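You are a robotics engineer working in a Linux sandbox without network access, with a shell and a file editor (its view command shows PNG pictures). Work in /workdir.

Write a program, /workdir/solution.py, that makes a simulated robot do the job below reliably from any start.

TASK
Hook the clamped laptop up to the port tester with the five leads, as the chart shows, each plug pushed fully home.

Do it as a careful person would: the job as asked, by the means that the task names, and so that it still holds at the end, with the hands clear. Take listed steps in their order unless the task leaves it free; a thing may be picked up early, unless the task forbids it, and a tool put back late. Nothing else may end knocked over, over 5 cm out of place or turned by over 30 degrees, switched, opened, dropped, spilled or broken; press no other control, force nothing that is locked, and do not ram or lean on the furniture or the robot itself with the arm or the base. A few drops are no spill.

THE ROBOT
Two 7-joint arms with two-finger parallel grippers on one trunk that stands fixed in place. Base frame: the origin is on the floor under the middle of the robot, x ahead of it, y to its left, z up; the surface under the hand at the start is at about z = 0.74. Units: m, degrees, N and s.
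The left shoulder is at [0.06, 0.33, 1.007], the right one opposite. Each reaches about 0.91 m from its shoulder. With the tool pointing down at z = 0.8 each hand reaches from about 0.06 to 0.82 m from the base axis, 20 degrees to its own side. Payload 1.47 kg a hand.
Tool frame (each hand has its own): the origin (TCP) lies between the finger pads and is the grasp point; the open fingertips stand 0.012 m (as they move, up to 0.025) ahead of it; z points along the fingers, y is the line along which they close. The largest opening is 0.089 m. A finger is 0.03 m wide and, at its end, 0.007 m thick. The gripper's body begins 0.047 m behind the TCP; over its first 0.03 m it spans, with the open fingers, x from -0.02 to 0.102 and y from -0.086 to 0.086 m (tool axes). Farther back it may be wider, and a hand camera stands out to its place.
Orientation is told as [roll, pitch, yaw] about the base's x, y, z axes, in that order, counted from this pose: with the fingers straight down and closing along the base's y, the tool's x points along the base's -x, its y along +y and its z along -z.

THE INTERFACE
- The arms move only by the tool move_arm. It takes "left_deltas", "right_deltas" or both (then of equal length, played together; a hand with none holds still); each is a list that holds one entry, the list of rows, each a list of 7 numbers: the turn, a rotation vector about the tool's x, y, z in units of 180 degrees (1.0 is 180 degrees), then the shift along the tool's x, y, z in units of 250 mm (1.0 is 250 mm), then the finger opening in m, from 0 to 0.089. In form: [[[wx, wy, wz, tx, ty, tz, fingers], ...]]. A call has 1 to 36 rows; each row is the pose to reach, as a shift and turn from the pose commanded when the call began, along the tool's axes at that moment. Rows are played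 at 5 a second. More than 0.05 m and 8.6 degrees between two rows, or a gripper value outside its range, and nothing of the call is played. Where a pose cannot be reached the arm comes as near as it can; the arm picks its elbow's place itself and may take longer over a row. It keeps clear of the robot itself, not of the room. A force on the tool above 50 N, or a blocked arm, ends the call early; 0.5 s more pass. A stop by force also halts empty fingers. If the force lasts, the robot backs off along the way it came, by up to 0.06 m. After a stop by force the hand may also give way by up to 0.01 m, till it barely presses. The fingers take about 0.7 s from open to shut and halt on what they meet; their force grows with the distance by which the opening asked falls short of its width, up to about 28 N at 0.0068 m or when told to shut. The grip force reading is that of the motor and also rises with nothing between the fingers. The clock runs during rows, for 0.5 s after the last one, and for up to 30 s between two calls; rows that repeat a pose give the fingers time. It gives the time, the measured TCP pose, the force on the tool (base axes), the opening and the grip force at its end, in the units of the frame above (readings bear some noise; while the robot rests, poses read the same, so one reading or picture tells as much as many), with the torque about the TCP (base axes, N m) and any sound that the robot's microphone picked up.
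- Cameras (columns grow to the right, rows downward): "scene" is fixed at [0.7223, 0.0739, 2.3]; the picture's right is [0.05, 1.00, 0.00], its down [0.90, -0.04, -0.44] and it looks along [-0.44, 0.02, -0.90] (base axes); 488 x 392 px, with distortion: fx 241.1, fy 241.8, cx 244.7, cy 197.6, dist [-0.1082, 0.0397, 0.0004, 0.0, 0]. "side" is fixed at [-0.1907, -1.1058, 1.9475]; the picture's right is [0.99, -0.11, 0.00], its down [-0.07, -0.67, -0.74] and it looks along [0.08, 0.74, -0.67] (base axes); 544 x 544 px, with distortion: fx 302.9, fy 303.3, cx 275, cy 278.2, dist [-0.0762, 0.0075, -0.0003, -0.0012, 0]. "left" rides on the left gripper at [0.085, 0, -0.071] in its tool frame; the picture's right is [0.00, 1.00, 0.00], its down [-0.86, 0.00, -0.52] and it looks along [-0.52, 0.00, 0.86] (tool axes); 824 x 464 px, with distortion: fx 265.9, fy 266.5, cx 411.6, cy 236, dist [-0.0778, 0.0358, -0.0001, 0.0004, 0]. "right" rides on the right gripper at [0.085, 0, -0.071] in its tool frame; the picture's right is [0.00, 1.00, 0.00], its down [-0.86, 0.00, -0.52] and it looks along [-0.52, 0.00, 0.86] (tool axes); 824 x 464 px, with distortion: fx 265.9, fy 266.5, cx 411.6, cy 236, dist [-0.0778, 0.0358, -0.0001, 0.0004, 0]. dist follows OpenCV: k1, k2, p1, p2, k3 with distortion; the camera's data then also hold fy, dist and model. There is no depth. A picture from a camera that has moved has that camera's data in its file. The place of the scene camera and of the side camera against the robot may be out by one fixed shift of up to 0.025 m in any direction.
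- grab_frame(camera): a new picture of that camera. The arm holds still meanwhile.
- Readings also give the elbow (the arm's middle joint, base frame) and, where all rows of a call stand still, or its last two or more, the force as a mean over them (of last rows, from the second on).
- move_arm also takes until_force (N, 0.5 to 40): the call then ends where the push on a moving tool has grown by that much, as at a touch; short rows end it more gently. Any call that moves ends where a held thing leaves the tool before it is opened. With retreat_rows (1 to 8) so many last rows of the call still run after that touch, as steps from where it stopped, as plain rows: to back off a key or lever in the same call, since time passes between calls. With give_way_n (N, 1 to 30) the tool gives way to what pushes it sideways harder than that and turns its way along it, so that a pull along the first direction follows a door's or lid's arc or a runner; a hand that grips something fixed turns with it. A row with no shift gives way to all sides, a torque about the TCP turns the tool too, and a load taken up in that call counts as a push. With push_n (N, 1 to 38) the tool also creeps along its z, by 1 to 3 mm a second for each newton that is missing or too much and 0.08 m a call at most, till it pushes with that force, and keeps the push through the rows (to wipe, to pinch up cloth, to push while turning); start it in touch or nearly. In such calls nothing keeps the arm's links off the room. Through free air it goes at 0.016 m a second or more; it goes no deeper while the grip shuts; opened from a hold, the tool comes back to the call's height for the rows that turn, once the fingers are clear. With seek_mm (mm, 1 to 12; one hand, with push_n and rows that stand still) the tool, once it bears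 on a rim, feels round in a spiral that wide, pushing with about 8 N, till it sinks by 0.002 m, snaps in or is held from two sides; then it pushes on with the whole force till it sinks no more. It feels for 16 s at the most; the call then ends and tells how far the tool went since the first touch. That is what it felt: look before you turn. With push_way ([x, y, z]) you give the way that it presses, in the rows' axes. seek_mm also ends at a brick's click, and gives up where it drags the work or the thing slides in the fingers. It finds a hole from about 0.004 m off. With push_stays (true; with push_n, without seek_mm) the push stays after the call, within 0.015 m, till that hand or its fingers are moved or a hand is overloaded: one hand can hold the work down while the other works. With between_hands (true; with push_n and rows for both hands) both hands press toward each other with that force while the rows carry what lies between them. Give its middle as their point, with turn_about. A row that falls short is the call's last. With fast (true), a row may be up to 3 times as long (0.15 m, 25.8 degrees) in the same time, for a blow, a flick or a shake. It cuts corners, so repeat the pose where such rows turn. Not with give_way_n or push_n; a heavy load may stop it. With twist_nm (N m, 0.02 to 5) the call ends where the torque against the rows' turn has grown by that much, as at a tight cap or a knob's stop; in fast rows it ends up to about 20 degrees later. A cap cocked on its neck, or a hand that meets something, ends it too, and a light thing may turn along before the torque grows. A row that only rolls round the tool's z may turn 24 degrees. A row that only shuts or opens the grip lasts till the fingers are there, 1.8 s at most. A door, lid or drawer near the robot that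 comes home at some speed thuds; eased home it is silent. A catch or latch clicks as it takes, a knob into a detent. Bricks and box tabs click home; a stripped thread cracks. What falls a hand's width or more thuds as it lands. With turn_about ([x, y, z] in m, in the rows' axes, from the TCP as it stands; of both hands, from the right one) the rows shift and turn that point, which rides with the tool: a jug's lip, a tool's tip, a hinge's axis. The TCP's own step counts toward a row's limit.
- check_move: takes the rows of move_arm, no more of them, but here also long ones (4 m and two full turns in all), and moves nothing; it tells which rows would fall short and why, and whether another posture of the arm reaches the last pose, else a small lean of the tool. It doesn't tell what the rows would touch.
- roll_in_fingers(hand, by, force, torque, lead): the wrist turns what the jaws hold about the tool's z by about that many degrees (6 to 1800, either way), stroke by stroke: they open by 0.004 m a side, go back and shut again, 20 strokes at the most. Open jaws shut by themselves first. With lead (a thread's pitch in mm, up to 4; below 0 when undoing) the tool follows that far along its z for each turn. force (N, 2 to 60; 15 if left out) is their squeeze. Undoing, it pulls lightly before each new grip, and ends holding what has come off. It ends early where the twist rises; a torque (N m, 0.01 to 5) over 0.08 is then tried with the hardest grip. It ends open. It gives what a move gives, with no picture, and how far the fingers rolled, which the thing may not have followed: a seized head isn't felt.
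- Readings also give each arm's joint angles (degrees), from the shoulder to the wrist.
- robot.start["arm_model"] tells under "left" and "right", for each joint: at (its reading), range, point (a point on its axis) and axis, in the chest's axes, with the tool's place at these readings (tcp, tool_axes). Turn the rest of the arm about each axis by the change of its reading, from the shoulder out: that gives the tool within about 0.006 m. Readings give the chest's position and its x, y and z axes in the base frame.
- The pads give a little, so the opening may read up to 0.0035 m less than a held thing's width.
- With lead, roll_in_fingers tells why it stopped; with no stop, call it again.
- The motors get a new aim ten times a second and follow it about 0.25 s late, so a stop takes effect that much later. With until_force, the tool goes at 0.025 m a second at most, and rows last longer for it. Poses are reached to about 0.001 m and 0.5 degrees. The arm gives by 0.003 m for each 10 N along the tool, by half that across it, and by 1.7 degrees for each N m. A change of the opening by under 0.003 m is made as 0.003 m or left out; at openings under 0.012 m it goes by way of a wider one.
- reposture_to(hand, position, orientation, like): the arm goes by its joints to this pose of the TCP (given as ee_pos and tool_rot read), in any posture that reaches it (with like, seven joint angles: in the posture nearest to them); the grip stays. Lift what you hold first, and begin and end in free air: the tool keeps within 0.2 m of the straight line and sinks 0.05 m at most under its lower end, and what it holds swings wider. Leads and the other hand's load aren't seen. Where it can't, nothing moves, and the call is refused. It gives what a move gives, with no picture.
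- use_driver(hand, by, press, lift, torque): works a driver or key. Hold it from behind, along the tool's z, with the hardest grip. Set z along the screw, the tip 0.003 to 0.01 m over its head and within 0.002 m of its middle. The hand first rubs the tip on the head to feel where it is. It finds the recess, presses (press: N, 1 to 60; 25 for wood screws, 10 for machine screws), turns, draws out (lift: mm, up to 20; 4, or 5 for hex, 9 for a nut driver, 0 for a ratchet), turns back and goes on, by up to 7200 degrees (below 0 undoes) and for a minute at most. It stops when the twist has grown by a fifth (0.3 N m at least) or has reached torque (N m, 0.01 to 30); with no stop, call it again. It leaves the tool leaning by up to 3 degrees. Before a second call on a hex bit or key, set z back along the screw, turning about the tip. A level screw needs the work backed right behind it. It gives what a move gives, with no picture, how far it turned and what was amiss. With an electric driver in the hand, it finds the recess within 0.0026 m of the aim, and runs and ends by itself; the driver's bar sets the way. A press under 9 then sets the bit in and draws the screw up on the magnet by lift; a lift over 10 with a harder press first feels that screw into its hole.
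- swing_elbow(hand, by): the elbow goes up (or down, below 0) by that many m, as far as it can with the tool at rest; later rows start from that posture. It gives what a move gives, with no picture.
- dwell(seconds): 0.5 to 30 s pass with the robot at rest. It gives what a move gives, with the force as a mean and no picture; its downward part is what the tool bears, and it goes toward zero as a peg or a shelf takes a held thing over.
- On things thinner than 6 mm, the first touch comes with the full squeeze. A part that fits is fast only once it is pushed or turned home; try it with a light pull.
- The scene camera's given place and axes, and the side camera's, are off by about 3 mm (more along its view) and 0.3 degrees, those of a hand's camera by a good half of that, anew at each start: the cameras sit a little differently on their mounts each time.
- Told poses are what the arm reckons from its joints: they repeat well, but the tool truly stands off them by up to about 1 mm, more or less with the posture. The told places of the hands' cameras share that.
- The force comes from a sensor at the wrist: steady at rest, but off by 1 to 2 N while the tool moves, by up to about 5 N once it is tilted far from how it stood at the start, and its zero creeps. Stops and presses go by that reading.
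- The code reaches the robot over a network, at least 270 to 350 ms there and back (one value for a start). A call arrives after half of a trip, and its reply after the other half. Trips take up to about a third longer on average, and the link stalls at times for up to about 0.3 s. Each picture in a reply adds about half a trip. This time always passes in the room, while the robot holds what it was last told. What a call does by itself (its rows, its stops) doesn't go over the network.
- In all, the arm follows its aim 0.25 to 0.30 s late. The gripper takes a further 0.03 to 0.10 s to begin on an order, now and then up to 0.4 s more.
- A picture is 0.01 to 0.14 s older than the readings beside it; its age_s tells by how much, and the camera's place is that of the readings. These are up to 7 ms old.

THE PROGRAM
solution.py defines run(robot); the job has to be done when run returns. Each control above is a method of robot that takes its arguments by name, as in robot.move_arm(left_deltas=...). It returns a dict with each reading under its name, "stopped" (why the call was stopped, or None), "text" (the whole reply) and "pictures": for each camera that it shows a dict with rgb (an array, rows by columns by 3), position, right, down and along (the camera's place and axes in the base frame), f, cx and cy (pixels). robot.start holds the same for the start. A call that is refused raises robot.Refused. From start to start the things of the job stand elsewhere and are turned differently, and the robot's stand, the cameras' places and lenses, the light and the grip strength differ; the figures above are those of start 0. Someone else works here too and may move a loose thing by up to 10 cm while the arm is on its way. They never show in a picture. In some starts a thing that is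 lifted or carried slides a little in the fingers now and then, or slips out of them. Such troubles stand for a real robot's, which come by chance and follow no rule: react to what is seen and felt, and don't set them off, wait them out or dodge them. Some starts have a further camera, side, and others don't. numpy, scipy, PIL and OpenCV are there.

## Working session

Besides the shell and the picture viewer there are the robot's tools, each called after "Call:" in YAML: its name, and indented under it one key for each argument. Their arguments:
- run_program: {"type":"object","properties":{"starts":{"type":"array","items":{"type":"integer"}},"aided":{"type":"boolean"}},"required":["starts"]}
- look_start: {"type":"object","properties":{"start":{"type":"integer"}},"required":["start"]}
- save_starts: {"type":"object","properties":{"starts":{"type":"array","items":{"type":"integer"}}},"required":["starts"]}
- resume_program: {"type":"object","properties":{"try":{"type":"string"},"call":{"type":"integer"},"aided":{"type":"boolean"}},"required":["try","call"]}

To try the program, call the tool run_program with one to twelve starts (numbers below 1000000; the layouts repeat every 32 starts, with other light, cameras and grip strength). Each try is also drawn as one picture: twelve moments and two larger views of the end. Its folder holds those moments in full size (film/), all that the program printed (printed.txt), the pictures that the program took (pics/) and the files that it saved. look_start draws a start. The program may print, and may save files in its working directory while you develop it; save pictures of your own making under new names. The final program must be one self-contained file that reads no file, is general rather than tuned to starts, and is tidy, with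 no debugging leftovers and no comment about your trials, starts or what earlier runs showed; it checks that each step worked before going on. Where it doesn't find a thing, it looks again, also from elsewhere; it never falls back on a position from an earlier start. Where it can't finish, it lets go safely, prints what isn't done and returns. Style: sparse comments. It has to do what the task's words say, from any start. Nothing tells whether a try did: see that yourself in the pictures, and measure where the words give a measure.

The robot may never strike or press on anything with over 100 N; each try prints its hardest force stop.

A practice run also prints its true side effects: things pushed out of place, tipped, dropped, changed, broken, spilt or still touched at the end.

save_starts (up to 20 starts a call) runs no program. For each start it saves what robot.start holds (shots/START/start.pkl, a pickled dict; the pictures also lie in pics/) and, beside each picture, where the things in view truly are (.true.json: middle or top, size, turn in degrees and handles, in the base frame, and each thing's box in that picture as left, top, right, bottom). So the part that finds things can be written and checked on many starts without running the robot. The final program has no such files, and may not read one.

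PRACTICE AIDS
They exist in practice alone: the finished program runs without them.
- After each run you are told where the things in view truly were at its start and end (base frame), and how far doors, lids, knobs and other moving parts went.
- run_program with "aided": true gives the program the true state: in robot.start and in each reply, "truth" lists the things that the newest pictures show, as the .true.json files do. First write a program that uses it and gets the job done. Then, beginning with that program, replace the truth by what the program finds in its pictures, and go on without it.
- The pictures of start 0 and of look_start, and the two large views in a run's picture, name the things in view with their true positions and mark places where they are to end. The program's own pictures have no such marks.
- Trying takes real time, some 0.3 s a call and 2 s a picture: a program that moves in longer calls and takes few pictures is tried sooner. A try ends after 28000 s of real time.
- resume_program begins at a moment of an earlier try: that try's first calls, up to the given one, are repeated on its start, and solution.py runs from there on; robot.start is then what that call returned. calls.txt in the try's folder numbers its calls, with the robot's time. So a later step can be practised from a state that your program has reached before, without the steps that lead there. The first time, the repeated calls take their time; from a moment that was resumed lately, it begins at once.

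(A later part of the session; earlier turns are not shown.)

```bash
cd /workdir; cat dev/p4.py dev/p5.py
```

```text
# The chart: each lead's two ports, with its plug's measures (m) and its tint against the bench.
Lead = namedtuple('Lead', 'ports width height tip tint')
LEADS = {
    'power': Lead(('DC IN', '19 V'), 0.012, 0.012, 0.010, (1.55, 1.33, 0.52)),
    'network': Lead(('LAN', 'LAN'), 0.016, 0.014, 0.013, (0.53, 0.82, 1.35)),
    'video': Lead(('VIDEO', 'VIDEO'), 0.021, 0.012, 0.009, (0.55, 0.55, 0.55)),
    'data': Lead(('USB', 'USB B'), 0.017, 0.011, 0.009, (1.38, 1.38, 1.38)),
    'sound': Lead(('PHONES', 'LINE IN'), 0.011, 0.011, 0.014, (0.65, 1.13, 0.69)),
}
BODY = 0.028
BOOT = 0.010
CORD_STEP = 0.004
CORD_STEPS = 114

# A plug's place is the middle of its body; its cord is traced from the boot on.
Plug = namedtuple('Plug', 'place yaw cord shows')


def way(yaw):
    return np.stack([np.cos(np.radians(yaw)), np.sin(np.radians(yaw))], -1)


def bearing(vector):
    return np.degrees(np.arctan2(vector[..., 1], vector[..., 0]))


def length(vector):
    return np.linalg.norm(vector, axis=-1)


def wrap(angle):
    return (angle + 180) % 360 - 180


def patch(place, yaw, along, across):
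    """A grid of points about each place, told along and across its yaw."""
    steps = np.stack(np.meshgrid(along, across, indexing='ij'), -1).reshape(-1, 2)
    return place[..., None, :] + steps @ np.stack([way(yaw), way(yaw + 90)], -2)


def disc(diameter):
    return cv2.getStructuringElement(cv2.MORPH_ELLIPSE, (int(diameter) | 1,) * 2)


class Map:
    """The bench from above: for each lead, how much of each cell has its colour."""

    def __init__(self, views, low, high, res, hidden):
        self.low, self.res, self.eyes = np.asarray(low, float), res, [v.origin for v in views]
        self.grid = np.stack(np.meshgrid(*(np.arange(a, b, res) for a, b in zip(low, high)), indexing='ij'), -1)
        points = np.dstack([self.grid, np.full(self.grid.shape[:2], TABLE + 0.003)])
        ratio, clutter, total = 0, 0, 1e-30
        for view in views:
            uv = view.project(points)
            fingers = uv[..., 1] > view.centre[1] + 0.13 * view.focal[1]
            seen = (uv > 1).all(2) & (uv < np.subtract(view.rgb.shape[1::-1], 2)).all(2) & ~fingers
            weight = seen * np.exp(-np.sum((self.grid - view.origin[:2]) ** 2, 2) / 0.008)
            part, strange = self.against_bench(view.sample(points) + 2, seen & ~hidden(self.grid))
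            ratio, clutter, total = ratio + weight[..., None] * part, clutter + weight * strange, total + weight
        self.seen = total > 2e-30
        self.bulk = (clutter / total > 0.5) & ~hidden(self.grid)
        self.clutter = self.bulk | hidden(self.grid)
        self.logs = np.log(np.where((self.seen & ~self.clutter)[..., None], ratio / total[..., None], 1))
        light = self.logs.mean(2)
        colour = self.logs - light[..., None]
        strength = np.linalg.norm(colour, axis=2) + 1e-6
        self.share = {}
        for name, lead in LEADS.items():
            tint = np.log(lead.tint)
            hue = tint - tint.mean()
            if hue.std() > 0.01:
                along = colour @ hue / np.linalg.norm(hue)
                share = along / np.linalg.norm(hue) * np.clip((along / strength - 0.7) / 0.15, 0, 1)
            else:
                share = (np.exp(light) - 1) / (lead.tint[0] - 1) * np.clip((0.22 - strength) / 0.1, 0, 1)
            self.share[name] = np.clip(share, 0, 1).astype(np.float32)

    def against_bench(self, top, usable):
        """Each cell's colour as a multiple of the bare bench's there, and where bulky things lie."""
        smooth = cv2.GaussianBlur(top, (0, 0), 0.001 / self.res)
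        light = np.log(smooth).mean(2)
        colour = np.log(smooth) - light[..., None]
        strange = (((colour - np.median(colour[usable], 0)).std(2) > 0.11) | (light < np.median(light[usable]) - 0.75)) & usable
        core = cv2.morphologyEx(strange.astype(np.uint8), cv2.MORPH_OPEN, disc(0.034 / self.res))
        thick = cv2.morphologyEx(strange.astype(np.uint8), cv2.MORPH_OPEN, disc(0.009 / self.res))
        strange = cv2.dilate(ndimage.binary_dilation(core, iterations=int(0.03 / self.res), mask=thick > 0).astype(np.uint8),
                             disc(0.006 / self.res)) > 0
        near = ndimage.distance_transform_edt(~usable | strange, return_distances=False, return_indices=True)
        rough = cv2.medianBlur(np.clip(top[tuple(near)], 1, 255).astype(np.uint8), int(0.06 / self.res) | 1)
        marked = (np.abs(smooth / rough - 1).max(2) > 0.15).astype(np.uint8)
        bare = (usable & ~strange & (cv2.dilate(marked, disc(0.005 / self.res)) == 0)).astype(np.float32)[..., None] + 1e-3
        sigma = 0.006 / self.res
        bench = (cv2.GaussianBlur(np.where(bare > 0.5, top, rough) * bare, (0, 0), sigma) /
                 cv2.GaussianBlur(bare, (0, 0), sigma)[..., None])
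        # On a glaring bench, lighter things are clipped: stretch what is left of their lead.
        ratio = top / bench
        return np.where(ratio > 1, 1 + (ratio - 1) * np.clip(0.38 / np.maximum(257 / bench - 1, 0.1), 1, None), ratio), strange

    def at(self, image, places):
        cells = (np.asarray(places) - self.low) / self.res
        return ndimage.map_coordinates(image, np.moveaxis(cells, -1, 0), order=1)

    def meets_bulk(self, path):
        return bool(np.any(self.bulk & self.tube(path, 0.003)))

    def tube(self, path, radius):
        cells = np.round((np.asarray(path) - self.low) / self.res).astype(np.int32)[:, ::-1]
        return cv2.polylines(np.zeros(self.seen.shape, np.uint8), [cells.copy()], False, 1, int(2 * radius / self.res)) > 0

    def trace(self, name, start, yaw, steps=CORD_STEPS // 2, shun=False):
        """Follows a cord from a plug's boot, across the cords that cover it, as far as the bench's front edge."""
        turns, share = np.array([-27, -18, -9, 0, 9, 18, 27]), np.where(shun, 0, self.share[name])
        paths, yaws, sums = np.array([[start]]), np.array([yaw + 180.0]), np.zeros((1, 1))
        for _ in range(steps):
            ahead = yaws[:, None] + turns
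            points = paths[:, -1:] + CORD_STEP * way(ahead)
            totals = sums[:, -1:] + np.minimum(self.at(share, points), 0.8) - 0.25 - (turns / 45) ** 2
            order = np.argsort(-totals.ravel())
            states = (np.round(points / 0.0015) @ [1e6, 1e3] + np.round(ahead / 18) % 20).ravel()[order]
            i, j = np.unravel_index(order[np.sort(np.unique(states, return_index=True)[1])[:300]], totals.shape)
            paths = np.concatenate([paths[i], points[i, j][:, None]], 1)
            yaws, sums = ahead[i, j], np.c_[sums[i], totals[i, j]]
        lost = (np.maximum.accumulate(sums[0]) - sums[0] > 2.5) | np.r_[False, paths[0, 1:, 0] < self.low[0]]
        return paths[0, :max(sums[0, :lost.argmax() if lost.any() else None].argmax(), 1) + 1]

    def outline(self, name, place, yaw, eye):
        """Points just inside and just outside a plug's outline, as it is seen from the eye."""
        lead = LEADS[name]
        ahead, left = way(yaw), way(yaw + 90)
        rims = []
        for a, b, out in (((-0.4, 0.5), (0.4, 0.5), left), ((-0.4, -0.5), (0.4, -0.5), -left),
                          ((0.5, -0.4), (0.5, 0.4), ahead), ((-0.5, 0.45), (-0.5, 0.32), -ahead), ((-0.5, -0.45), (-0.5, -0.32), -ahead)):
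            rim = place + np.linspace(a, b, 8 if a[0] == -0.5 else 16) * [BODY, lead.width] @ np.array([ahead, left])
            z = lead.height - 0.0005 if (place - eye[:2]) @ out > 0 else 0.0005
            rims.append((eye[:2] + (rim - eye[:2]) * (eye[2] - TABLE - 0.003) / (eye[2] - TABLE - z), out))
        for side in (left, -left):
            rims.append((place - np.linspace(0.018, 0.032, 8)[:, None] * ahead + np.linspace(0.0035, 0.002, 8)[:, None] * side, side))
        return [np.concatenate([rim + reach * out for rim, out in rims]) for reach in (-0.0013, 0.0013)]

    def refine(self, name, place, yaw):
        eye = min(self.eyes, key=lambda e: np.linalg.norm(e[:2] - place))
        share = cv2.GaussianBlur(self.share[name], (0, 0), 0.0007 / self.res)

        def misfit(step):
            inner, outer = self.outline(name, place + step[:2] / 1000, yaw + 3 * step[2], eye)
            return np.mean(self.at(share, outer) - self.at(share, inner))

        best = optimize.minimize(misfit, np.zeros(3), method='Nelder-Mead',
                                 options=dict(initial_simplex=np.r_[-np.ones((1, 3)), 2 * np.eye(3) - 0.5], xatol=0.05))
        return place + best.x[:2] / 1000, wrap(yaw + 3 * best.x[2]), -best.fun

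    def stray_cord(self, name, known):
        """The whole run of a lead's cord through its clearest stretch outside the known mask, or None."""
        cells = np.moveaxis(np.mgrid[-20:21, -20:21], 0, -1) * self.res
        scores, yaws = [], np.arange(0, 180, 10)
        for yaw in yaws:
            along, across = np.abs(cells @ way(yaw)), np.abs(cells @ way(yaw + 90))
            core, sides = (along < 0.018) & (across < 0.0015), (along < 0.018) & (np.abs(across - 0.007) < 0.0015)
            scores.append(cv2.filter2D(self.share[name], -1, core / core.sum() - sides / sides.sum()) * ~known)
        k, i, j = np.unravel_index(np.argmax(scores), np.shape(scores))
        if scores[k][i, j] > 0.35:
            back, forth = (self.trace(name, self.grid[i, j], yaws[k] + turn, CORD_STEPS) for turn in (0, 180))
            return np.r_[back[::-1], forth[1:]]

    def plugs(self, name):
        """The plugs of a lead that lie on the bench, the surest first."""
        lead, shrink = LEADS[name], max(1, round(0.0015 / self.res))
        share = cv2.GaussianBlur(self.share[name], (0, 0), 0.4 * shrink)[::shrink, ::shrink]
        reach = int(0.042 / self.res / shrink)
        cells = np.moveaxis(np.mgrid[-reach:reach + 1, -reach:reach + 1], 0, -1) * self.res * shrink
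        scores, yaws = [], np.arange(-180, 180, 10)
        for yaw in yaws:
            along, across = cells @ way(yaw) - 0.001, np.abs(cells @ way(yaw + 90))
            body = (np.abs(along) < BODY / 2) & (across < lead.width / 2)
            stub = (along < -BODY / 2) & (along > -0.036) & (across < 0.002)
            rim = (np.abs(along) < BODY / 2 + 0.008) & (across < lead.width / 2 + 0.009) & (across > lead.width / 2 + 0.003)
            rim |= (along < -0.02) & (along > -0.03) & (across > 0.006) & (across < 0.012)
            nose = (along > BODY / 2 + 0.011) & (along < BODY / 2 + 0.02) & (across < 0.005)
            kernel = 0.75 * body / body.sum() + 0.25 * stub / stub.sum() - 0.8 * rim / rim.sum() - 0.3 * nose / nose.sum()
            scores.append(cv2.filter2D(share, -1, kernel, borderType=cv2.BORDER_CONSTANT))
        best, turn = np.max(scores, 0), np.argmax(scores, 0)
        found = []
        while best.max() > 0.58 and len(found) < 3:
            i, j = np.unravel_index(best.argmax(), best.shape)
            place, yaw, contrast = self.refine(name, self.grid[i * shrink, j * shrink], yaws[turn[i, j]])
            cord = self.trace(name, place - (BODY / 2 + BOOT) * way(yaw), yaw)
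            offsets = self.grid[::shrink, ::shrink] - place
            best[(np.abs(offsets @ way(yaw)) < 0.03) & (np.abs(offsets @ way(yaw + 90)) < lead.width * 0.8)] = 0
            best[i, j] = 0
            runs_on = length(cord - cord[0]).max() > 0.03 or cord[-1, 0] < self.low[0] + 0.008
            if contrast > 0.22 and runs_on and np.mean(self.at(length(self.logs), cord[:8]) > 0.15) > 0.6:
                body = patch(place, yaw, np.linspace(-0.012, 0.012, 9), lead.width * np.array([-0.3, 0, 0.3]))
                bare = self.at(self.share[name], body).reshape(9, 3).mean(1).min() > 0.6
                found.append(Plug(place, yaw, cord, bool(bare and contrast > 0.26)))
        return found

    def part(self, name, plugs):
        """A lead's plugs, with one cord traced anew if it has run onto the other."""
        if len(plugs) < 2 or np.sum(distance.cdist(plugs[0].cord[:48], plugs[1].cord[:48]).min(0) < 0.003) < 8:
            return plugs
        anew = [plug._replace(cord=self.trace(name, plug.cord[0], plug.yaw, shun=self.tube(other.cord[:52], 0.003)))
                for plug, other in (plugs, plugs[::-1])]
        return max([plugs[0], anew[1]], [anew[0], plugs[1]], key=lambda pair: sum(len(plug.cord) for plug in pair))

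    def beneath(self, name, cord, other, other_cord):
        """The places where one cord passes under another."""
        runs = [np.linspace(c[:-1], c[1:], 4, endpoint=False, axis=1).reshape(-1, 2) for c in (cord, other_cord)]
        gaps = distance.cdist(*runs).min(1)
        labels, count = ndimage.label(gaps < 0.002)
        places = runs[0][[i for i, in ndimage.minimum_position(gaps, labels, range(1, count + 1))]]
        seen = np.stack([self.at(self.logs[..., k], places) for k in range(3)], -1)
        return list(places[length(seen - np.log(LEADS[other].tint)) < length(seen - np.log(LEADS[name].tint))])


def fit_plug(view, name, place, yaw):
    """Refines a plug's place and yaw by its edges in a near view; also gives how well they show."""
    lead = LEADS[name]
    tint = np.log(lead.tint)
    hue = tint - tint.mean() * (tint.std() > 0.01)
    tone = np.log(view.rgb + 5) @ (hue / (hue @ hue)).astype(np.float32)
    half, side, top = BODY / 2, lead.width / 2, lead.height - 0.0004
    # The shaded rear face goes with a dark body, and stands out from a white one.
    rear = top if min(lead.tint) > 1 else 0.001
    edges = [((half, -0.8 * side, top), (half, 0.8 * side, top), (1, 0, 0), 12)]
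    for s in (1, -1):
        z = top if s * (view.origin[:2] - place) @ way(yaw + 90) < side else 0.001
        edges += [((-0.8 * half, s * side, z), (0.8 * half, s * side, z), (0, s, 0), 12),
                  ((-half, s * 0.9 * side, rear), (-half, s * 0.0045, rear), (-1, 0, 0), 6)]
    rim = np.concatenate([np.linspace(a, b, count) for a, b, _, count in edges])
    out = np.concatenate([[edge[2]] * edge[3] for edge in edges])
    pose = np.r_[place, yaw]
    cube = np.mgrid[-10:11, -8:9, -6:7].reshape(3, -1).T
    for step, reach in ((0.001, 0.0012), (0.0002, 0.0008)):
        tries = pose + np.c_[step * cube[:, :2] @ [way(yaw), way(yaw + 90)], 2000 * step * cube[:, 2]]
        axes = np.stack([way(tries[:, 2]), way(tries[:, 2] + 90)], 1)
        inner, outer = (view.sample(np.dstack([tries[:, None, :2] + p[:, :2] @ axes, np.tile(TABLE + p[:, 2], (len(tries), 1))]), tone)
                        for p in (rim - reach * out, rim + reach * out))
        scores = np.tanh(2 * (inner - outer)).mean(1)
        pose = tries[scores.argmax()]
    return pose[:2], pose[2], scores.max()


DEVICE = {'left': 'laptop', 'right': 'tester'}
OTHER = {'left': 'right', 'right': 'left'}
WORK_DEPTH = 0.348
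SAFE_DEPTH = 0.24
LEAD_SPAN = 0.41
TOW_SPAN = 0.22
LEAN = -15
GRIP_GAP = 0.004
PINCH_OPENING = 0.018
MOST_SKEW = 9
MOST_STEPS = 70
SHOULDER = np.array([0.06, 0.33])
ELBOW_OUT = [-40, 35, 80, 85, -28, 96, -140]

# A grip is the hand, the turn of its tool against the plug, its lean, how far behind the plug's middle it takes hold,
< truncated lines 260-457 >
...1 - taken.astype(np.uint8), cv2.DIST_L2, 3) * self.map.res for taken in (solid | cords, solid, fixed)]


class Planner(Bench):
    """Chooses the next step: plug in, lay a plug elsewhere, or draw it into the open by its cord."""

    def __init__(self, robot):
        super().__init__(robot)
        self.history = []

    def tried(self, name, kind, place):
        return sum(lead == name and step.kind == kind and np.linalg.norm(step.place - place) < 0.02 for lead, step in self.history)

    def can_work(self, hand, place, yaw, pitch=LEAN):
        """Whether a hand gets down here, with its body short of the devices and of the bottles beside the tester."""
        x, y = np.moveaxis(patch(place, yaw, np.array([0.02, -0.102]) + 0.0013 * pitch, [-0.075, 0, 0.075]), -1, 0)
        return in_reach(hand, place, wrap(yaw), pitch) & np.all(self.face - x > np.where(y < self.middle - 0.34, 0.045, 0), -1)

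    def grips(self, place, yaw, pitch=LEAN):
        """The grips that reach a place, the handiest first."""
        grips = [Grip(hand, flip, pitch) for flip in (0, 180) for hand in HANDS if self.can_work(hand, place, yaw + flip, pitch)]
        return sorted(grips, key=lambda grip: (grip.flip, -SIDE[grip.hand] * place[1]))

    def grasp_room(self, name, place, yaw, room, ahead=0.012):
        reach = LEADS[name].width / 2 + GRIP_GAP + 0.007
        return self.map.at(room, patch(place, yaw, np.linspace(-0.021, ahead, 11), np.linspace(-reach, reach, 11))).min(-1)

    def takes(self, name, plug, rooms):
        """The grips that get round a plug, with what each costs, the best first."""
        aheads = np.array([0, 0.015, 0.03, 0.045])
        free, flat, safe = (self.grasp_room(name, plug.place + np.outer(aheads, way(plug.yaw)), plug.yaw, room) > 0.0015 for room in rooms)
        kinds = [(3.5 * (ahead > 0), LEAN, ahead) for ahead in aheads[free & np.minimum.accumulate(safe)][:1]] + [(1.5, 0, 0)] * int(flat[0])
        return [(cost, grip._replace(run_in=ahead)) for cost, pitch, ahead in sorted(kinds) for grip in self.grips(plug.place, plug.yaw, pitch)
                if plug.shows and self.can_work(grip.hand, plug.place + ahead * way(plug.yaw), plug.yaw + grip.flip, pitch)]

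    def slack(self, name, place, span):
        """Whether so much cord reaches from a lead's plugged-in end to this place."""
        return np.all([length(place - self.port(*port) + [0.038, 0]) < span for port in self.filled if port[0] == name], 0)

    def pinned(self, name, plug):
        """Whether a plug's cord crosses one that is plugged in."""
        return any(distance.cdist(plug.cord[:40], cord).min() < 0.004 for port, cord in self.hung.items() if port[0] != name)

    def hindrance(self, name, hand, partner):
        """What it costs to plug in while the other plug lies here: the cord would loop across it, or tow it along."""
        gap = self.port(name, hand) - partner
        return 5 * (SIDE[hand] * gap[..., 1] < 0.07) + 3 * (length(gap) > LEAD_SPAN)

    def awkward(self, name, place, yaw, room, bound_for, beside=None):
        """How hard it is to take up a plug that lies here or a little short of here, with its partner beside it."""
        places = np.array([place, place + 0.02 * way(yaw)])
        lands = self.grasp_room(name, places, yaw, room).min(0)
        if beside:
            gaps = patch(*beside, np.arange(0.014, -0.1, -0.014), [0]) - place[..., None, :]
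            lands = np.clip(length(gaps).min(-1) - 0.024, 0, lands)
        takers = [self.can_work(hand, places, yaw + flip).all(0) for hand in (bound_for, OTHER[bound_for]) for flip in (0, 180)]
        buried = 3 + 10 * np.maximum(0, 0.21 - self.face + place[..., 0])
        return buried * np.maximum(0, 1 - lands / 0.01) + np.maximum(0, 1 - lands / 0.04) + 3 * ~np.any(takers, 0) + ~takers[0]

    def drags(self, name, plug, bound_for):
        """The best pull from each place where a lead's cord can be pinched, so that this plug comes to lie in the open."""
        partner = next((other for other in self.plugs[name] if other is not plug), None)
        hung = [cord for port, cord in self.hung.items() if port[0] == name]
        rest = ([partner.cord] if partner else hung + [np.zeros((0, 2))])[0]
        cord = np.r_[plug.cord, rest[::-1]]
        marks = np.r_[:len(plug.cord), CORD_STEPS - len(rest):CORD_STEPS]
        bodies = np.concatenate([patch(each.place, each.yaw, np.linspace(-0.018, 0.02, 6), [-0.007, 0.007]) for each in self.plugs[name]])
        (room, _, safe), reach = self.room(name, self.plugs[name], hung), PINCH_OPENING / 2 + 0.007
        brink = [self.face - 0.32, -np.inf]
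        swings, pulls = (grid.ravel() for grid in np.meshgrid(np.arange(-60, 61, 12), np.arange(0.03, 0.4, 0.015)))
        for i in range(5, len(cord) - (5 if partner else 28), 3):
            start, yaw = cord[i], bearing(cord[i - 2] - cord[min(i + 2, len(cord) - 1)])
            grips = sorted(self.grips(start, yaw, 0), key=lambda grip: abs(wrap(yaw + grip.flip)) > 90)
            if not (grips and 0.012 < length(cord[i - 2] - cord[i + 2]) < 0.02 and self.face - start[0] < WORK_DEPTH - 0.01):
                continue
            apart, along = np.abs(marks - marks[i]) * CORD_STEP, BODY / 2 + BOOT + marks[i] * CORD_STEP
            fingers = patch(start, yaw, np.linspace(-0.015, 0.015, 9), np.linspace(-reach, reach, 9))
            free = np.clip(distance.cdist(fingers, np.r_[bodies, cord[apart > 0.06]]).min(1) - 0.003, 0, self.map.at(room, fingers))
            bare = self.map.at(self.map.share[name], cord[i - 2:i + 3]).mean() > 0.3
            pinch = 5 * max(0, 1 - free.min() / 0.004) + 10 * np.mean(free == 0) + 6 * (not bare) + 3 * self.tried(name, 'drag', start)
            if self.map.at(safe, np.maximum(fingers, brink)).min() < 0.002:
                if not bare:
                    continue
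                pinch += 20
            ends = start + pulls[:, None] * way(bearing(start - plug.place) + swings)
            *lie, moves = towed(plug, along, start, ends)
            turns = wrap(lie[1] - bearing(plug.place - start))
            deepest = SAFE_DEPTH + 0.04 * (self.face - ends[:, 0] < 0.3)
            fits = moves & (0.24 < ends[:, 0]) & (ends[:, 0] < self.face - 0.06) & (self.face - lie[0][:, 0] < deepest)
            fits &= self.slack(name, ends, LEAD_SPAN - marks[i] * CORD_STEP) & (self.map.at(safe, np.maximum(ends, brink)) > 0.02)
            track = np.linspace(start, ends, 30, axis=1)
            gaps = np.minimum(self.map.at(room, track), length(track[:, :, None] - np.r_[bodies, cord[apart > 0.2]]).min(-1) - 0.002)
            sweeps = np.any((gaps < 0.008) & (self.face - track[..., 0] < WORK_DEPTH - 0.012), 1)
            costs, beside = pinch + 4 * sweeps + 0.01 * np.abs(swings) + 2 * pulls + 4 * max(0, along - TOW_SPAN), None
            if partner:
                *beside, follows = towed(partner, BODY + 2 * BOOT + CORD_STEPS * CORD_STEP - along, start, ends)
                fits &= ~follows | (self.face - beside[0][:, 0] < deepest)
                before = self.awkward(name, partner.place, partner.yaw, room, OTHER[bound_for])
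                costs += np.maximum(0, self.awkward(name, *beside, room, OTHER[bound_for]) - before) / 2
                costs += 30 * np.maximum(0, self.face - ends[:, 0] - 0.27) * (self.face - beside[0][:, 0] > 0.22)
            costs += self.awkward(name, *lie, room, bound_for, beside)
            for grip in grips:
                options = np.where(fits & self.can_work(grip.hand, ends, yaw + grip.flip + turns, 0), costs, np.inf)
                k = options.argmin()
                if options[k] < np.inf:
                    yield Step(options[k] + 0.5 * (abs(wrap(yaw + grip.flip)) > 90), 'drag', start,
                               (grip.hand, (start, yaw + grip.flip), (ends[k], yaw + grip.flip + turns[k]), 0.06 if sweeps[k] else 0.008))

    def best_spot(self, name, plug, grip, bound_for, room):
        """The cost, place and yaw of an open spot in the middle for a held plug to be taken up from again."""
        grids = np.meshgrid(SIDE[bound_for] * np.array([60, 35, 15, -15]), np.arange(0.12, 0.285, 0.01), np.arange(-0.2, 0.2, 0.01))
        yaws, depths, sides = (grid.ravel() for grid in grids)
        places = np.c_[self.face - depths, self.middle + sides]
        takes = self.can_work(bound_for, places, yaws) & self.can_work(bound_for, places, yaws + 40 * SIDE[bound_for])
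        costs = (3 * np.maximum(0, 1 - self.grasp_room(name, places, yaws, room, 0.027) / 0.015) + 5 * ~takes +
                 4 * np.abs(sides) + 4 * np.abs(depths - 0.23) + 0.01 * np.abs(SIDE[bound_for] * yaws - 35))
        for other in self.plugs[name]:
            if other is not plug:
                costs += 20 * np.maximum(0, length(places - other.place) - 0.34)
                costs += self.hindrance(name, OTHER[bound_for], places - [0, 0.015 * SIDE[bound_for]])
        costs[~(self.can_work(grip.hand, places, yaws + grip.flip, grip.pitch) & self.slack(name, places, LEAD_SPAN - 0.05))] = np.inf
        k = costs.argmin()
        return (costs[k], places[k], yaws[k]) if costs[k] < 9 else (9, plug.place, plug.yaw)

    def spare_spot(self, name, plug, grip, bound_for):
        return self.best_spot(name, plug, grip, bound_for, self.room(name, [plug])[0])[1:]

    def hoist(self, name, hand, crossing):
        """Poses that draw a lead up and out of a crossing by one plug, then lay its tail down in the open, untwisted."""
        side, crossing = SIDE[hand], np.maximum(crossing, [self.face - 0.21, -1])
        depths, asides = (grid.ravel() for grid in np.meshgrid(np.arange(0.22, 0.285, 0.01), np.arange(0.14, 0.26, 0.01)))
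        tails = self.port(name, hand) - np.c_[depths, side * asides]
        room = self.map.at(self.room(name, self.plugs[name])[0], tails + 0.025 * way(55 * side))
        tail = tails[np.argmin(3 * np.maximum(0, 1 - room / 0.045) + 10 * np.abs(tails[:, 1] - self.middle) + 8 * np.abs(depths - 0.27))]
        route = ((crossing, 0.2, -40, -35), (crossing, 0.58, -40, -65), (tail, 0.58, 15, -70), (tail, 0.535, 15, -70),
                 (tail + 0.06 * way(55 * side), 0.475, 15, -65), (tail + 0.27 * way(77 * side), 0.27, 15, -30))
        return [(np.r_[place, TABLE + height], attitude(yaw * side, pitch)) for place, height, yaw, pitch in route]

    def covers(self, name, other):
        """Where a loose lead, or its own other half, lies across one that isn't begun."""
        plugs = self.plugs[name] * (len(self.empty(name)) == 2)
        if other != name:
            return [place for plug in plugs for each in self.plugs[other] for place in self.map.beneath(name, plug.cord, other, each.cord)]
        return [place for plug in plugs[1:] for place in plug.cord[:45] if length(plugs[0].cord[:45] - place).min() < 0.008][:1]

    def draws(self, name):
        """The ways to plug in a lead after drawing it out of a tangle."""
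        crossings = [place for other in LEADS for place in self.covers(name, other)]
        if not crossings or any(self.pinned(name, plug) for plug in self.plugs[name]):
            return
        crossing, linked = np.mean(crossings, 0), any(self.covers(name, other) and self.covers(other, name) for other in LEADS)
        for plug in self.plugs[name]:
            for cost, grip in self.takes(name, plug, self.room(name, [plug])):
                if grip.pitch and not grip.flip:
                    cost += 2 * length(self.port(name, grip.hand) - crossing) + 2 * self.tried(name, 'plug_in', plug.place)
                    yield Step(cost + (-0.5 if linked else 4), 'plug_in', plug.place, (plug, grip, self.hoist(name, grip.hand, crossing)))

    def steps(self, name):
        """All else that could be done next about a lead."""
        pairs = self.bound(name)
        rooms = {hand: self.room(name, [plug]) for hand, plug in pairs}
        takes = {hand: self.takes(name, plug, rooms[hand]) for hand, plug in pairs}
        ready = {hand: any(cost == 0 for cost, _ in takes[hand]) for hand in takes}
        stray = max(pairs, key=lambda pair: SIDE[pair[0]] * (self.middle - pair[1].place[1]), default=[None])[0]
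        for hand, plug in pairs:
            under, waits = self.pinned(name, plug), len(self.empty(name)) == 2 and not ready.get(OTHER[hand])
            tries = {kind: self.tried(name, kind, plug.place) for kind in ('plug_in', 'relay')}
            for cost, grip in takes[hand]:
                if grip.hand == hand and grip.pitch and not grip.flip:
                    cost += sum(self.hindrance(name, hand, other.place) for _, other in pairs if other is not plug)
                    cost += length(self.port(name, hand) - plug.place) + 4 * waits + 0.5 * under
                    yield Step(cost + 2 * tries['plug_in'], 'plug_in', plug.place, (plug, grip))
            if takes[hand]:
                effort, grip = takes[hand][tries['relay'] % len(takes[hand])]
                cost, place, yaw = self.best_spot(name, plug, grip, hand, rooms[hand][0])
                idle = length(place - plug.place) < 0.025 and abs(wrap(yaw - plug.yaw)) < 25
                cost += effort + 1.5 + 1.5 * waits + 3 * under + 3 * (ready[hand] and hand != stray) + 6 * idle
                yield Step(cost + 3 * tries['relay'], 'relay', plug.place, (plug, grip, (place, yaw)))
            drag = min(self.drags(name, plug, hand), key=lambda step: step.cost, default=None)
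            if drag:
                needless = ready[hand] and not (under and hand == stray)
                yield drag._replace(cost=drag.cost + 1 + needless * (3 if any(tries.values()) else 9))

    def rank(self, name):
        """Leads that are begun come first, then those in the middle, and last one that may tow the cloth over the others."""
        aside = abs(np.mean([plug.place[1] for plug in self.plugs[name]]) - self.middle)
        caught = any(self.map.meets_bulk(plug.cord[8:]) for plug in self.plugs[name] if len(plug.cord) > 8)
        return 20 * aside + (-8 if len(self.empty(name)) == 1 else 40 * caught) - 5 * any(lead == name for lead, _ in self.history[-1:])

    def next_step(self):
        for (name, hand), skew in self.skew.items():
            if abs(skew) > MOST_SKEW and self.tried(name, 'press_again', self.port(name, hand)) < 3:
                return name, Step(0, 'press_again', self.port(name, hand), (hand,))
        best = (np.inf, None, None)
        for rank, name in sorted((self.rank(name), name) for name in LEADS if self.plugs[name]):
            if rank > best[0]:
                break
            covered = any(self.covers(name, other) for other in LEADS if other != name)
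            options = [(step.cost + 2 * max(0, step.cost - 4.5) + 8 * covered, step) for step in self.steps(name)]
            options += [(step.cost, step) for step in self.draws(name)]
            best = min([best] + [(rank + cost, name, step) for cost, step in options], key=lambda option: option[0])
        return best[1:]
```

```bash
cd /workdir; cat dev/p6.py; cat dev/dbg.py
```

```text
def grasp_pose(place, yaw, grip):
    """Leaning fingers reach down to the bench; upright ones stay above the cords beside a plug."""
    turn = attitude(yaw + grip.flip, grip.pitch)
    return np.r_[place - grip.back * way(yaw + grip.flip), TABLE + (0.0044 if grip.pitch else 0.003)] - FINGER * turn[:, 2], turn


class Job(Planner):
    """Carries the steps out."""

    def __init__(self, robot):
        super().__init__(robot)
        self.seats, self.tipped = {}, {}

    def approach(self, hand, place, turn):
        """Brings one hand to a pose over the bench while the other steps aside."""
        goals = {hand: (place, turn), OTHER[hand]: (np.array([0.38, -0.52 * SIDE[hand], 1.1]), attitude(-20 * SIDE[hand]))}
        return self.arms.move(goals, settle=1) or self.arms.move({hand: goals[hand]}, settle=1)

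    def lower(self, hand, place, turn):
        """Sets the fingers down by feel; tells how far above the aim they came to rest."""
        self.arms.move({hand: (place + 0.02 * UP, turn)})
        self.arms.move({hand: (place, turn)}, step=0.004, until_force=5, settle=1)
        return self.arms.pose(hand)[0][2] - place[2]

    def let_go(self, hand, opening):
        self.arms.grip(hand, opening)
        self.arms.shift(hand, [-0.01, 0, TABLE + 0.13 - self.arms.pose(hand)[0][2]])

    def holds(self, hand, *widths):
        return self.arms.opening[hand] == 0 and any(abs(self.arms.reading[hand + '_opening'] - width) < 0.0013 for width in widths)

    def pick(self, name, plug, grip):
        """Takes a plug up, flat or on its side; gives the TCP's height at which it had lain, or None."""
        lead, arms, hand, yaw = LEADS[name], self.arms, grip.hand, plug.yaw + grip.flip
        arms.opening[hand] = lead.width + 2 * GRIP_GAP
        over = next((p for p in plug.place + np.outer([0.05, 0.025], way(yaw)) if self.can_work(hand, p, yaw, grip.pitch)), plug.place)
        if not self.approach(hand, np.r_[over, TABLE + 0.115], attitude(yaw, grip.pitch)):
            return None
        *lie, contrast = fit_plug(self.view(hand), name, plug.place, plug.yaw)
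        if contrast < 0.45:
            return None
        place, turn = grasp_pose(*lie, grip)
        rest = self.lower(hand, place + np.r_[grip.run_in * way(lie[1]), 0], turn)
        if rest < 0.003 and (not grip.run_in or arms.move({hand: (place + (rest + 0.001) * UP, turn)}, step=0.004, until_force=7, settle=1)):
            arms.grip(hand, 0)
        level = arms.pose(hand)[0][2]
        if self.holds(hand, lead.width, lead.height):
            arms.shift(hand, np.r_[-0.02 * way(plug.yaw), 0.11], step=0.03)
        if self.holds(hand, lead.width, lead.height):
            return level
        self.let_go(hand, lead.width + 2 * GRIP_GAP)
        return None

    def hand_over(self, name, giver, level, taker):
        """Passes a plug that was on its side to the other hand, which takes it by its edges; gives that grip's level."""
        lead, arms = LEADS[name], self.arms
        meeting = np.array([self.face - 0.22, self.middle, TABLE + 0.13])
        place, turn = grasp_pose(np.zeros(2), 0, taker)

        def rolled(hand, offset, turn):
            roll = Rotation.from_euler('x', -45 * SIDE[hand], degrees=True).as_matrix()
            return meeting + roll @ offset, roll @ turn

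        give = rolled(giver.hand, [-giver.back, 0, level - TABLE - lead.width / 2], attitude())
        take = rolled(taker.hand, place - (TABLE + lead.height / 2) * UP, turn)
        arms.opening[taker.hand] = lead.width + 0.014
        if (arms.move({giver.hand: give}, step=0.03, settle=1) and arms.move({taker.hand: (take[0] - 0.08 * take[1][:, 2], take[1])})
                and arms.move({taker.hand: take}, step=0.005, until_force=4, settle=1)):
            arms.grip(taker.hand, 0)
        passed = self.holds(taker.hand, lead.width)
        leaves = giver.hand if passed else taker.hand
        arms.grip(leaves, lead.width + 0.014)
        arms.shift(leaves, -0.08 * arms.pose(leaves)[1][:, 2], step=0.02)
        self.approach(OTHER[leaves], meeting, turn)
        return place[2] if passed else None

    def put_down(self, name, grip, level, spot):
        place, turn = grasp_pose(*spot, grip)
        if self.arms.reading[grip.hand + '_opening'] > 0.002:
            halfway = attitude((self.arms.reading[grip.hand + '_tool_rot'][2] + wrap(spot[1] + grip.flip)) / 2, grip.pitch)
            self.arms.move({grip.hand: (np.r_[(self.arms.pose(grip.hand)[0] + place)[:2] / 2, level + 0.11], halfway)}, step=0.03)
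            # Coming from behind leaves the cord trailing, not folded under the plug.
            behind = place[:2] - 0.08 * way(spot[1])
            self.arms.move({grip.hand: (np.r_[behind if self.slack(name, behind, LEAD_SPAN - 0.05) else place[:2], level + 0.08], turn)}, step=0.03)
            self.lower(grip.hand, np.r_[place[:2], level + 0.0005], turn)
        self.let_go(grip.hand, LEADS[name].width + 2 * GRIP_GAP)

    def relay(self, name, plug, grip, spot):
        level = self.pick(name, plug, grip)
        if level is not None:
            self.put_down(name, grip, level, spot)

    def push(self, hand, home, force, beyond=0.016):
        """Pushes straight at the panel; gives how far the tool has got beyond the plug's home."""
        ahead = heading(self.panel[hand][3])[0]
        self.arms.shift(hand, ((home - self.arms.pose(hand)[0]) @ ahead + beyond) * ahead, step=0.0016, until_force=force)
        return (self.arms.pose(hand)[0] - home) @ ahead

    def insert(self, name, grip, level, high):
        """Pushes the held plug into its port; tells whether it snapped home."""
        lead, arms, hand = LEADS[name], self.arms, grip.hand
        ahead, turn = heading(self.panel[hand][3])[0], attitude(self.panel[hand][3], LEAN)
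        home = np.r_[self.port(name, hand), level + PORT_HEIGHT - lead.height / 2] - (BODY / 2 + grip.back + FINGER * turn[0, 2]) * ahead
        before, rim, snaps = home - (lead.tip + 0.011) * ahead, 0.003 - lead.tip, arms.sounds.count('snap')

        def under_way():
            return arms.sounds.count('snap') == snaps and self.holds(hand, lead.width) and (arms.pose(hand)[0] - home) @ ahead > rim

        if high:
            arms.move({hand: (np.r_[(arms.pose(hand)[0] + before)[:2] / 2, TABLE + 0.21], turn)}, step=0.03)
        if not (arms.move({hand: (before + 0.06 * UP, turn)}, step=0.03) and self.holds(hand, lead.width)):
            return False
        if arms.move({hand: (before, turn)}, step=0.005, until_force=5, settle=1):
            if self.push(hand, home, 10, 0.005 - lead.tip) < rim:
                arms.shift(hand, -0.003 * ahead, step=0.01, settle=1)
                arms.play({hand: [np.zeros(6)] * 5}, push_n=20, seek_mm=6, push_way=[float(v) for v in ahead @ turn])
            for force in (30, 38):
                if under_way():
                    self.push(hand, home, force)
            if under_way():
                # The fingers may have met the panel first: take the plug farther back.
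                arms.grip(hand, lead.width + 0.004)
                arms.shift(hand, -0.005 * ahead, step=0.01, settle=1)
                arms.grip(hand, 0)
                if self.holds(hand, lead.width):
                    self.push(hand, arms.pose(hand)[0], 35)
            if arms.sounds.count('snap') > snaps:
                self.seats[name, hand] = (arms.pose(hand)[0] + (grip.back - 0.012) * ahead, turn)
                return True
            arms.shift(hand, (before - arms.pose(hand)[0]) @ ahead * ahead, step=0.004)
        arms.shift(hand, 0.06 * UP - 0.005 * ahead, step=0.02)
        return False

    def plug_in(self, name, plug, grip, detour=()):
        lead, hand = LEADS[name], grip.hand
        if length(self.tipped.pop(name, np.inf) - plug.place) < 0.04 and self.can_work(OTHER[hand], plug.place, plug.yaw, 0):
            grip = Grip(OTHER[hand], 0, 0, -0.02)
        level = self.pick(name, plug, grip)
        if level is None:
            return
        if grip.hand != hand and not self.holds(grip.hand, lead.width):
            taker = Grip(hand, back=0.013)
            taken = self.hand_over(name, grip, level, taker)
            if taken is not None:
                grip, level = taker, taken
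        for pose in detour:
            if self.holds(hand, lead.width):
                self.arms.move({hand: pose}, step=0.016, settle=7)
        if not self.holds(hand, lead.width):
            spot = self.spare_spot(name, plug, grip, OTHER[grip.hand])
            if not self.holds(grip.hand, lead.width):
                self.tipped[name] = spot[0]
            self.put_down(name, grip, level, spot)
        # A second plug is carried high to take its cord over the bench, unless that would lift another cord along.
        elif self.insert(name, grip, level, len(self.empty(name)) == 1 and not self.pinned(name, plug)):
            self.filled.add((name, hand))
            self.let_go(hand, lead.width + 2 * GRIP_GAP)
        else:
            self.put_down(name, grip, level, self.spare_spot(name, plug, grip, hand))

    def press_again(self, name, hand):
        """Sets a plug straight in its port and pushes it home; counts the port as empty if the fingers find nothing there."""
        arms, width, skew = self.arms, LEADS[name].width, self.skew[name, hand]
        (place, turn), mouth = self.seats[name, hand], np.r_[self.port(name, hand), 0]
        arms.opening[hand] = width + 2 * GRIP_GAP
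        for angle in (skew, 0) if abs(skew) > 5 else (0,):
            swing = Rotation.from_euler('z', angle, degrees=True).as_matrix()
            askew = mouth + swing @ (place - mouth), swing @ turn
            if self.approach(hand, askew[0] + 0.07 * UP, askew[1]) and arms.move({hand: askew}, step=0.005, until_force=5, settle=1):
                if arms.grip(hand, 0) < width / 2:
                    self.filled.remove((name, hand))
                elif self.holds(hand, width):
                    arms.move({hand: (place, turn)}, step=0.002)
                    self.push(hand, place, 30)
                break
        self.let_go(hand, width + 2 * GRIP_GAP)

    def drag(self, name, hand, start, end, lift):
        arms, turn, level = self.arms, attitude(start[1]), TABLE + FINGER - 0.0003
        arms.opening[hand] = PINCH_OPENING
        if not self.approach(hand, np.r_[start[0], TABLE + 0.12], turn):
            return
        if self.lower(hand, np.r_[start[0], level], turn) < 0.0025 and 0.001 < arms.grip(hand, 0) < 0.005:
            route = [(start[0], lift, turn), (end[0], lift, attitude(end[1])), (end[0], 0.008, attitude(end[1]))]
            for place, height, turn in route[:2 + (lift > 0.008)]:
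                if not arms.move({hand: (np.r_[place, level + height], turn)}, step=0.008, until_force=4):
                    break
        self.let_go(hand, PINCH_OPENING)

    def look_for_step(self):
        for side in (0.17, 0.27, 0.12):
            self.survey(side)
            name, step = self.next_step()
            if step or not any(map(self.empty, LEADS)):
                break
        return name, step

    def work(self):
        pressed, pops = False, 0
        for _ in range(MOST_STEPS):
            name, step = self.look_for_step()
            if step and self.arms.sounds.count('pop') == pops:
                self.history.append((name, step))
                getattr(self, step.kind)(name, *step.details)
                pressed &= step.kind == 'press_again'
            elif pressed and not step:
                return
            else:
                # A tug on a cord can ease a plug out of its latch and leave it in its port.
                for port in sorted(self.filled, key=lambda port: port[1]):
                    self.press_again(*port)
                pressed, pops = True, self.arms.sounds.count('pop')
        self.survey()

    def stand_down(self):
        """Sets down what a hand still holds, and raises both hands."""
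        for hand in HANDS:
            if self.arms.opening[hand] == 0:
                self.arms.shift(hand, (TABLE + FINGER - self.arms.pose(hand)[0][2]) * UP, step=0.004, until_force=4)
                self.let_go(hand, self.arms.reading[hand + '_opening'] + 2 * GRIP_GAP)
            self.arms.shift(hand, max(0, TABLE + 0.25 - self.arms.pose(hand)[0][2]) * UP)


def run(robot):
    job = Job(robot)
    try:
        if job.find_panels():
            job.work()
        else:
            print('The ports were not found.')
    except robot.Refused as refusal:
        print('A move was refused:', refusal)
    finally:
        job.stand_down()
    for name, lead in LEADS.items():
        for hand in (hand for hand in HANDS if hand in job.empty(name) or abs(job.skew.get((name, hand), 0)) > MOST_SKEW):
            print(f'Not done: the {name} lead is not home in the {DEVICE[hand]}, port {lead.ports[hand == "right"]}.')


import pickle, traceback
np.set_printoptions(precision=3, suppress=True, linewidth=200)
class Spy:
    def __init__(s, r): s.r, s.n, s.start, s.clock, s.last = r, 0, r.start, 0, {}
    def __getattr__(s, k):
        f = getattr(s.r, k)
        if k == 'Refused': return f
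        def g(*a, **kw):
            o = f(*a, **kw); s.n += 1; s.clock = o.get('clock', s.clock)
            if k == 'grab_frame': s.last[kw['camera']] = s.n; s.truth = o.get('truth')
            st = o.get('stopped')
            if o.get('heard') and o['heard'] != 'snap': log('  !! heard', o['heard'], 'call', s.n)
            if k == 'reposture_to': log('  reposture', kw['hand'])
            if st and 'as much as was asked' not in st: log('  !! stopped', st[:110], 'call', s.n)
            if 'out of reach' in o.get('text', '') or 'fell short' in o.get('text', ''): log('  !! reach', s.n, [l for l in o['text'].split('\n') if 'reach' in l or 'short' in l][0][:150])
            return o
        return g
LOG = open('log.txt', 'w')
def log(*a): print(*a, file=LOG, flush=True)
class Dbg(Job):
    k = -1; story = ''
    def survey(s, *a):
        was = set(s.filled); r = super().survey(*a); s.k += 1
        if was - s.filled: log('  !! unseated', was - s.filled); s.story += ' (unseated)'
        s.im, s.P = draw(s.map, s.plugs, s.hung)
        s.save('')
        pickle.dump(dict(shift=s.shift, panel=s.panel, filled=was, pics=dict(s.robot.last), call=s.robot.n, history=[(n, t.kind, t.place) for n, t in s.history]), open(f's{s.k:02d}.pkl', 'wb'))
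        if any(abs(v) > 5 for v in s.skew.values()): log('  skew', {k: int(v) for k, v in s.skew.items() if abs(v) > 5})
        miss = [n for n in LEADS if len(s.plugs[n]) < len(s.empty(n))]
        if miss: log(f'  !! survey {s.k} misses', miss); s.story += '?'
        return r
    def save(s, tag):
        cv2.putText(s.im, f'{s.k} {tag}', (5, 45), 0, 0.7, (0, 255, 255), 2); cv2.imwrite(f'm{s.k:02d}.png', s.im)
    def next_step(s):
        name, t = super().next_step()
        if t:
            log(f'{s.k} t={s.robot.clock:.0f} call {s.robot.n}', told(s, name, t)); mark(s.im, s.P, t); s.save(f'{t.kind} {name} c{t.cost:.1f}')
            s.story += ' ' + ('L' if t.kind == 'plug_in' and len(t.details) > 2 else 'D' if t.kind == 'drag' and t.details[3] > 0.01 else dict(drag='d', relay='r', plug_in='I', press_again='S')[t.kind]) + name[0] + ('%.0f' % t.cost if t.cost > 3.5 else '')
        return name, t
    def pick(s, *a):
        r = super().pick(*a); s.story += '~' * bool(a[2].run_in)
        if r is None: s.story += '!'; log('   !! pick failed')
        return r
    def insert(s, *a):
        r = super().insert(*a)
        if not r: s.story += '!!'; log('   !! insert failed')
        return r
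    def lower(s, hand, place, turn):
        r = super().lower(hand, place, turn)
        if r > 0.002: log('   lower rest %.4f' % r); s.story += '^'
        return r
    def holds(s, hand, *w):
        r = super().holds(hand, *w)
        if not r: log('   !! opening', s.arms.reading[hand + '_opening'])
        return r
    def push(s, hand, home, force, *a):
        r = super().push(hand, home, force, *a); e = (s.arms.pose(hand)[0] - home) * 1000
        ok = 'snap' in str(s.arms.reading.get('heard'))
        if s.again: s.deep = e; s.story += '(snap)' * ok; return r
        log('   push', force, e, s.arms.reading.get('heard'), s.arms.reading[hand + '_force'], bool(s.arms.reading['stopped']))
        if a: s.story += '(rim)' * bool(r < a[0] - 0.002)
        elif not ok: s.story += '(no%d)' % force
        return r
    def hand_over(s, *a): s.story += '(hand)'; return super().hand_over(*a)
    def press_again(s, *a): s.story += 'P'; s.again = True; super().press_again(*a); s.again = False; log('   again', a, s.deep)
    again = False; deep = None
def logged(f, pick):
    def g(*a):
        r = f(*a); log('   ', f.__name__, '%.2f' % r[pick], r[1] * 1000 if f.__name__ == 'mounting_shift' else ''); return r
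    return g
search_panel, fit_panel, mounting_shift, fit_plug = logged(search_panel, 0), logged(fit_panel, 0), logged(mounting_shift, 0), logged(fit_plug, 2)
def run(robot):
    j = Dbg(Spy(robot))
    try: j.find_panels() and j.work(); j.stand_down()
    except Exception: log(traceback.format_exc()); j.story += ' EXC'
    print(len(j.filled), 'filled', j.story)
```

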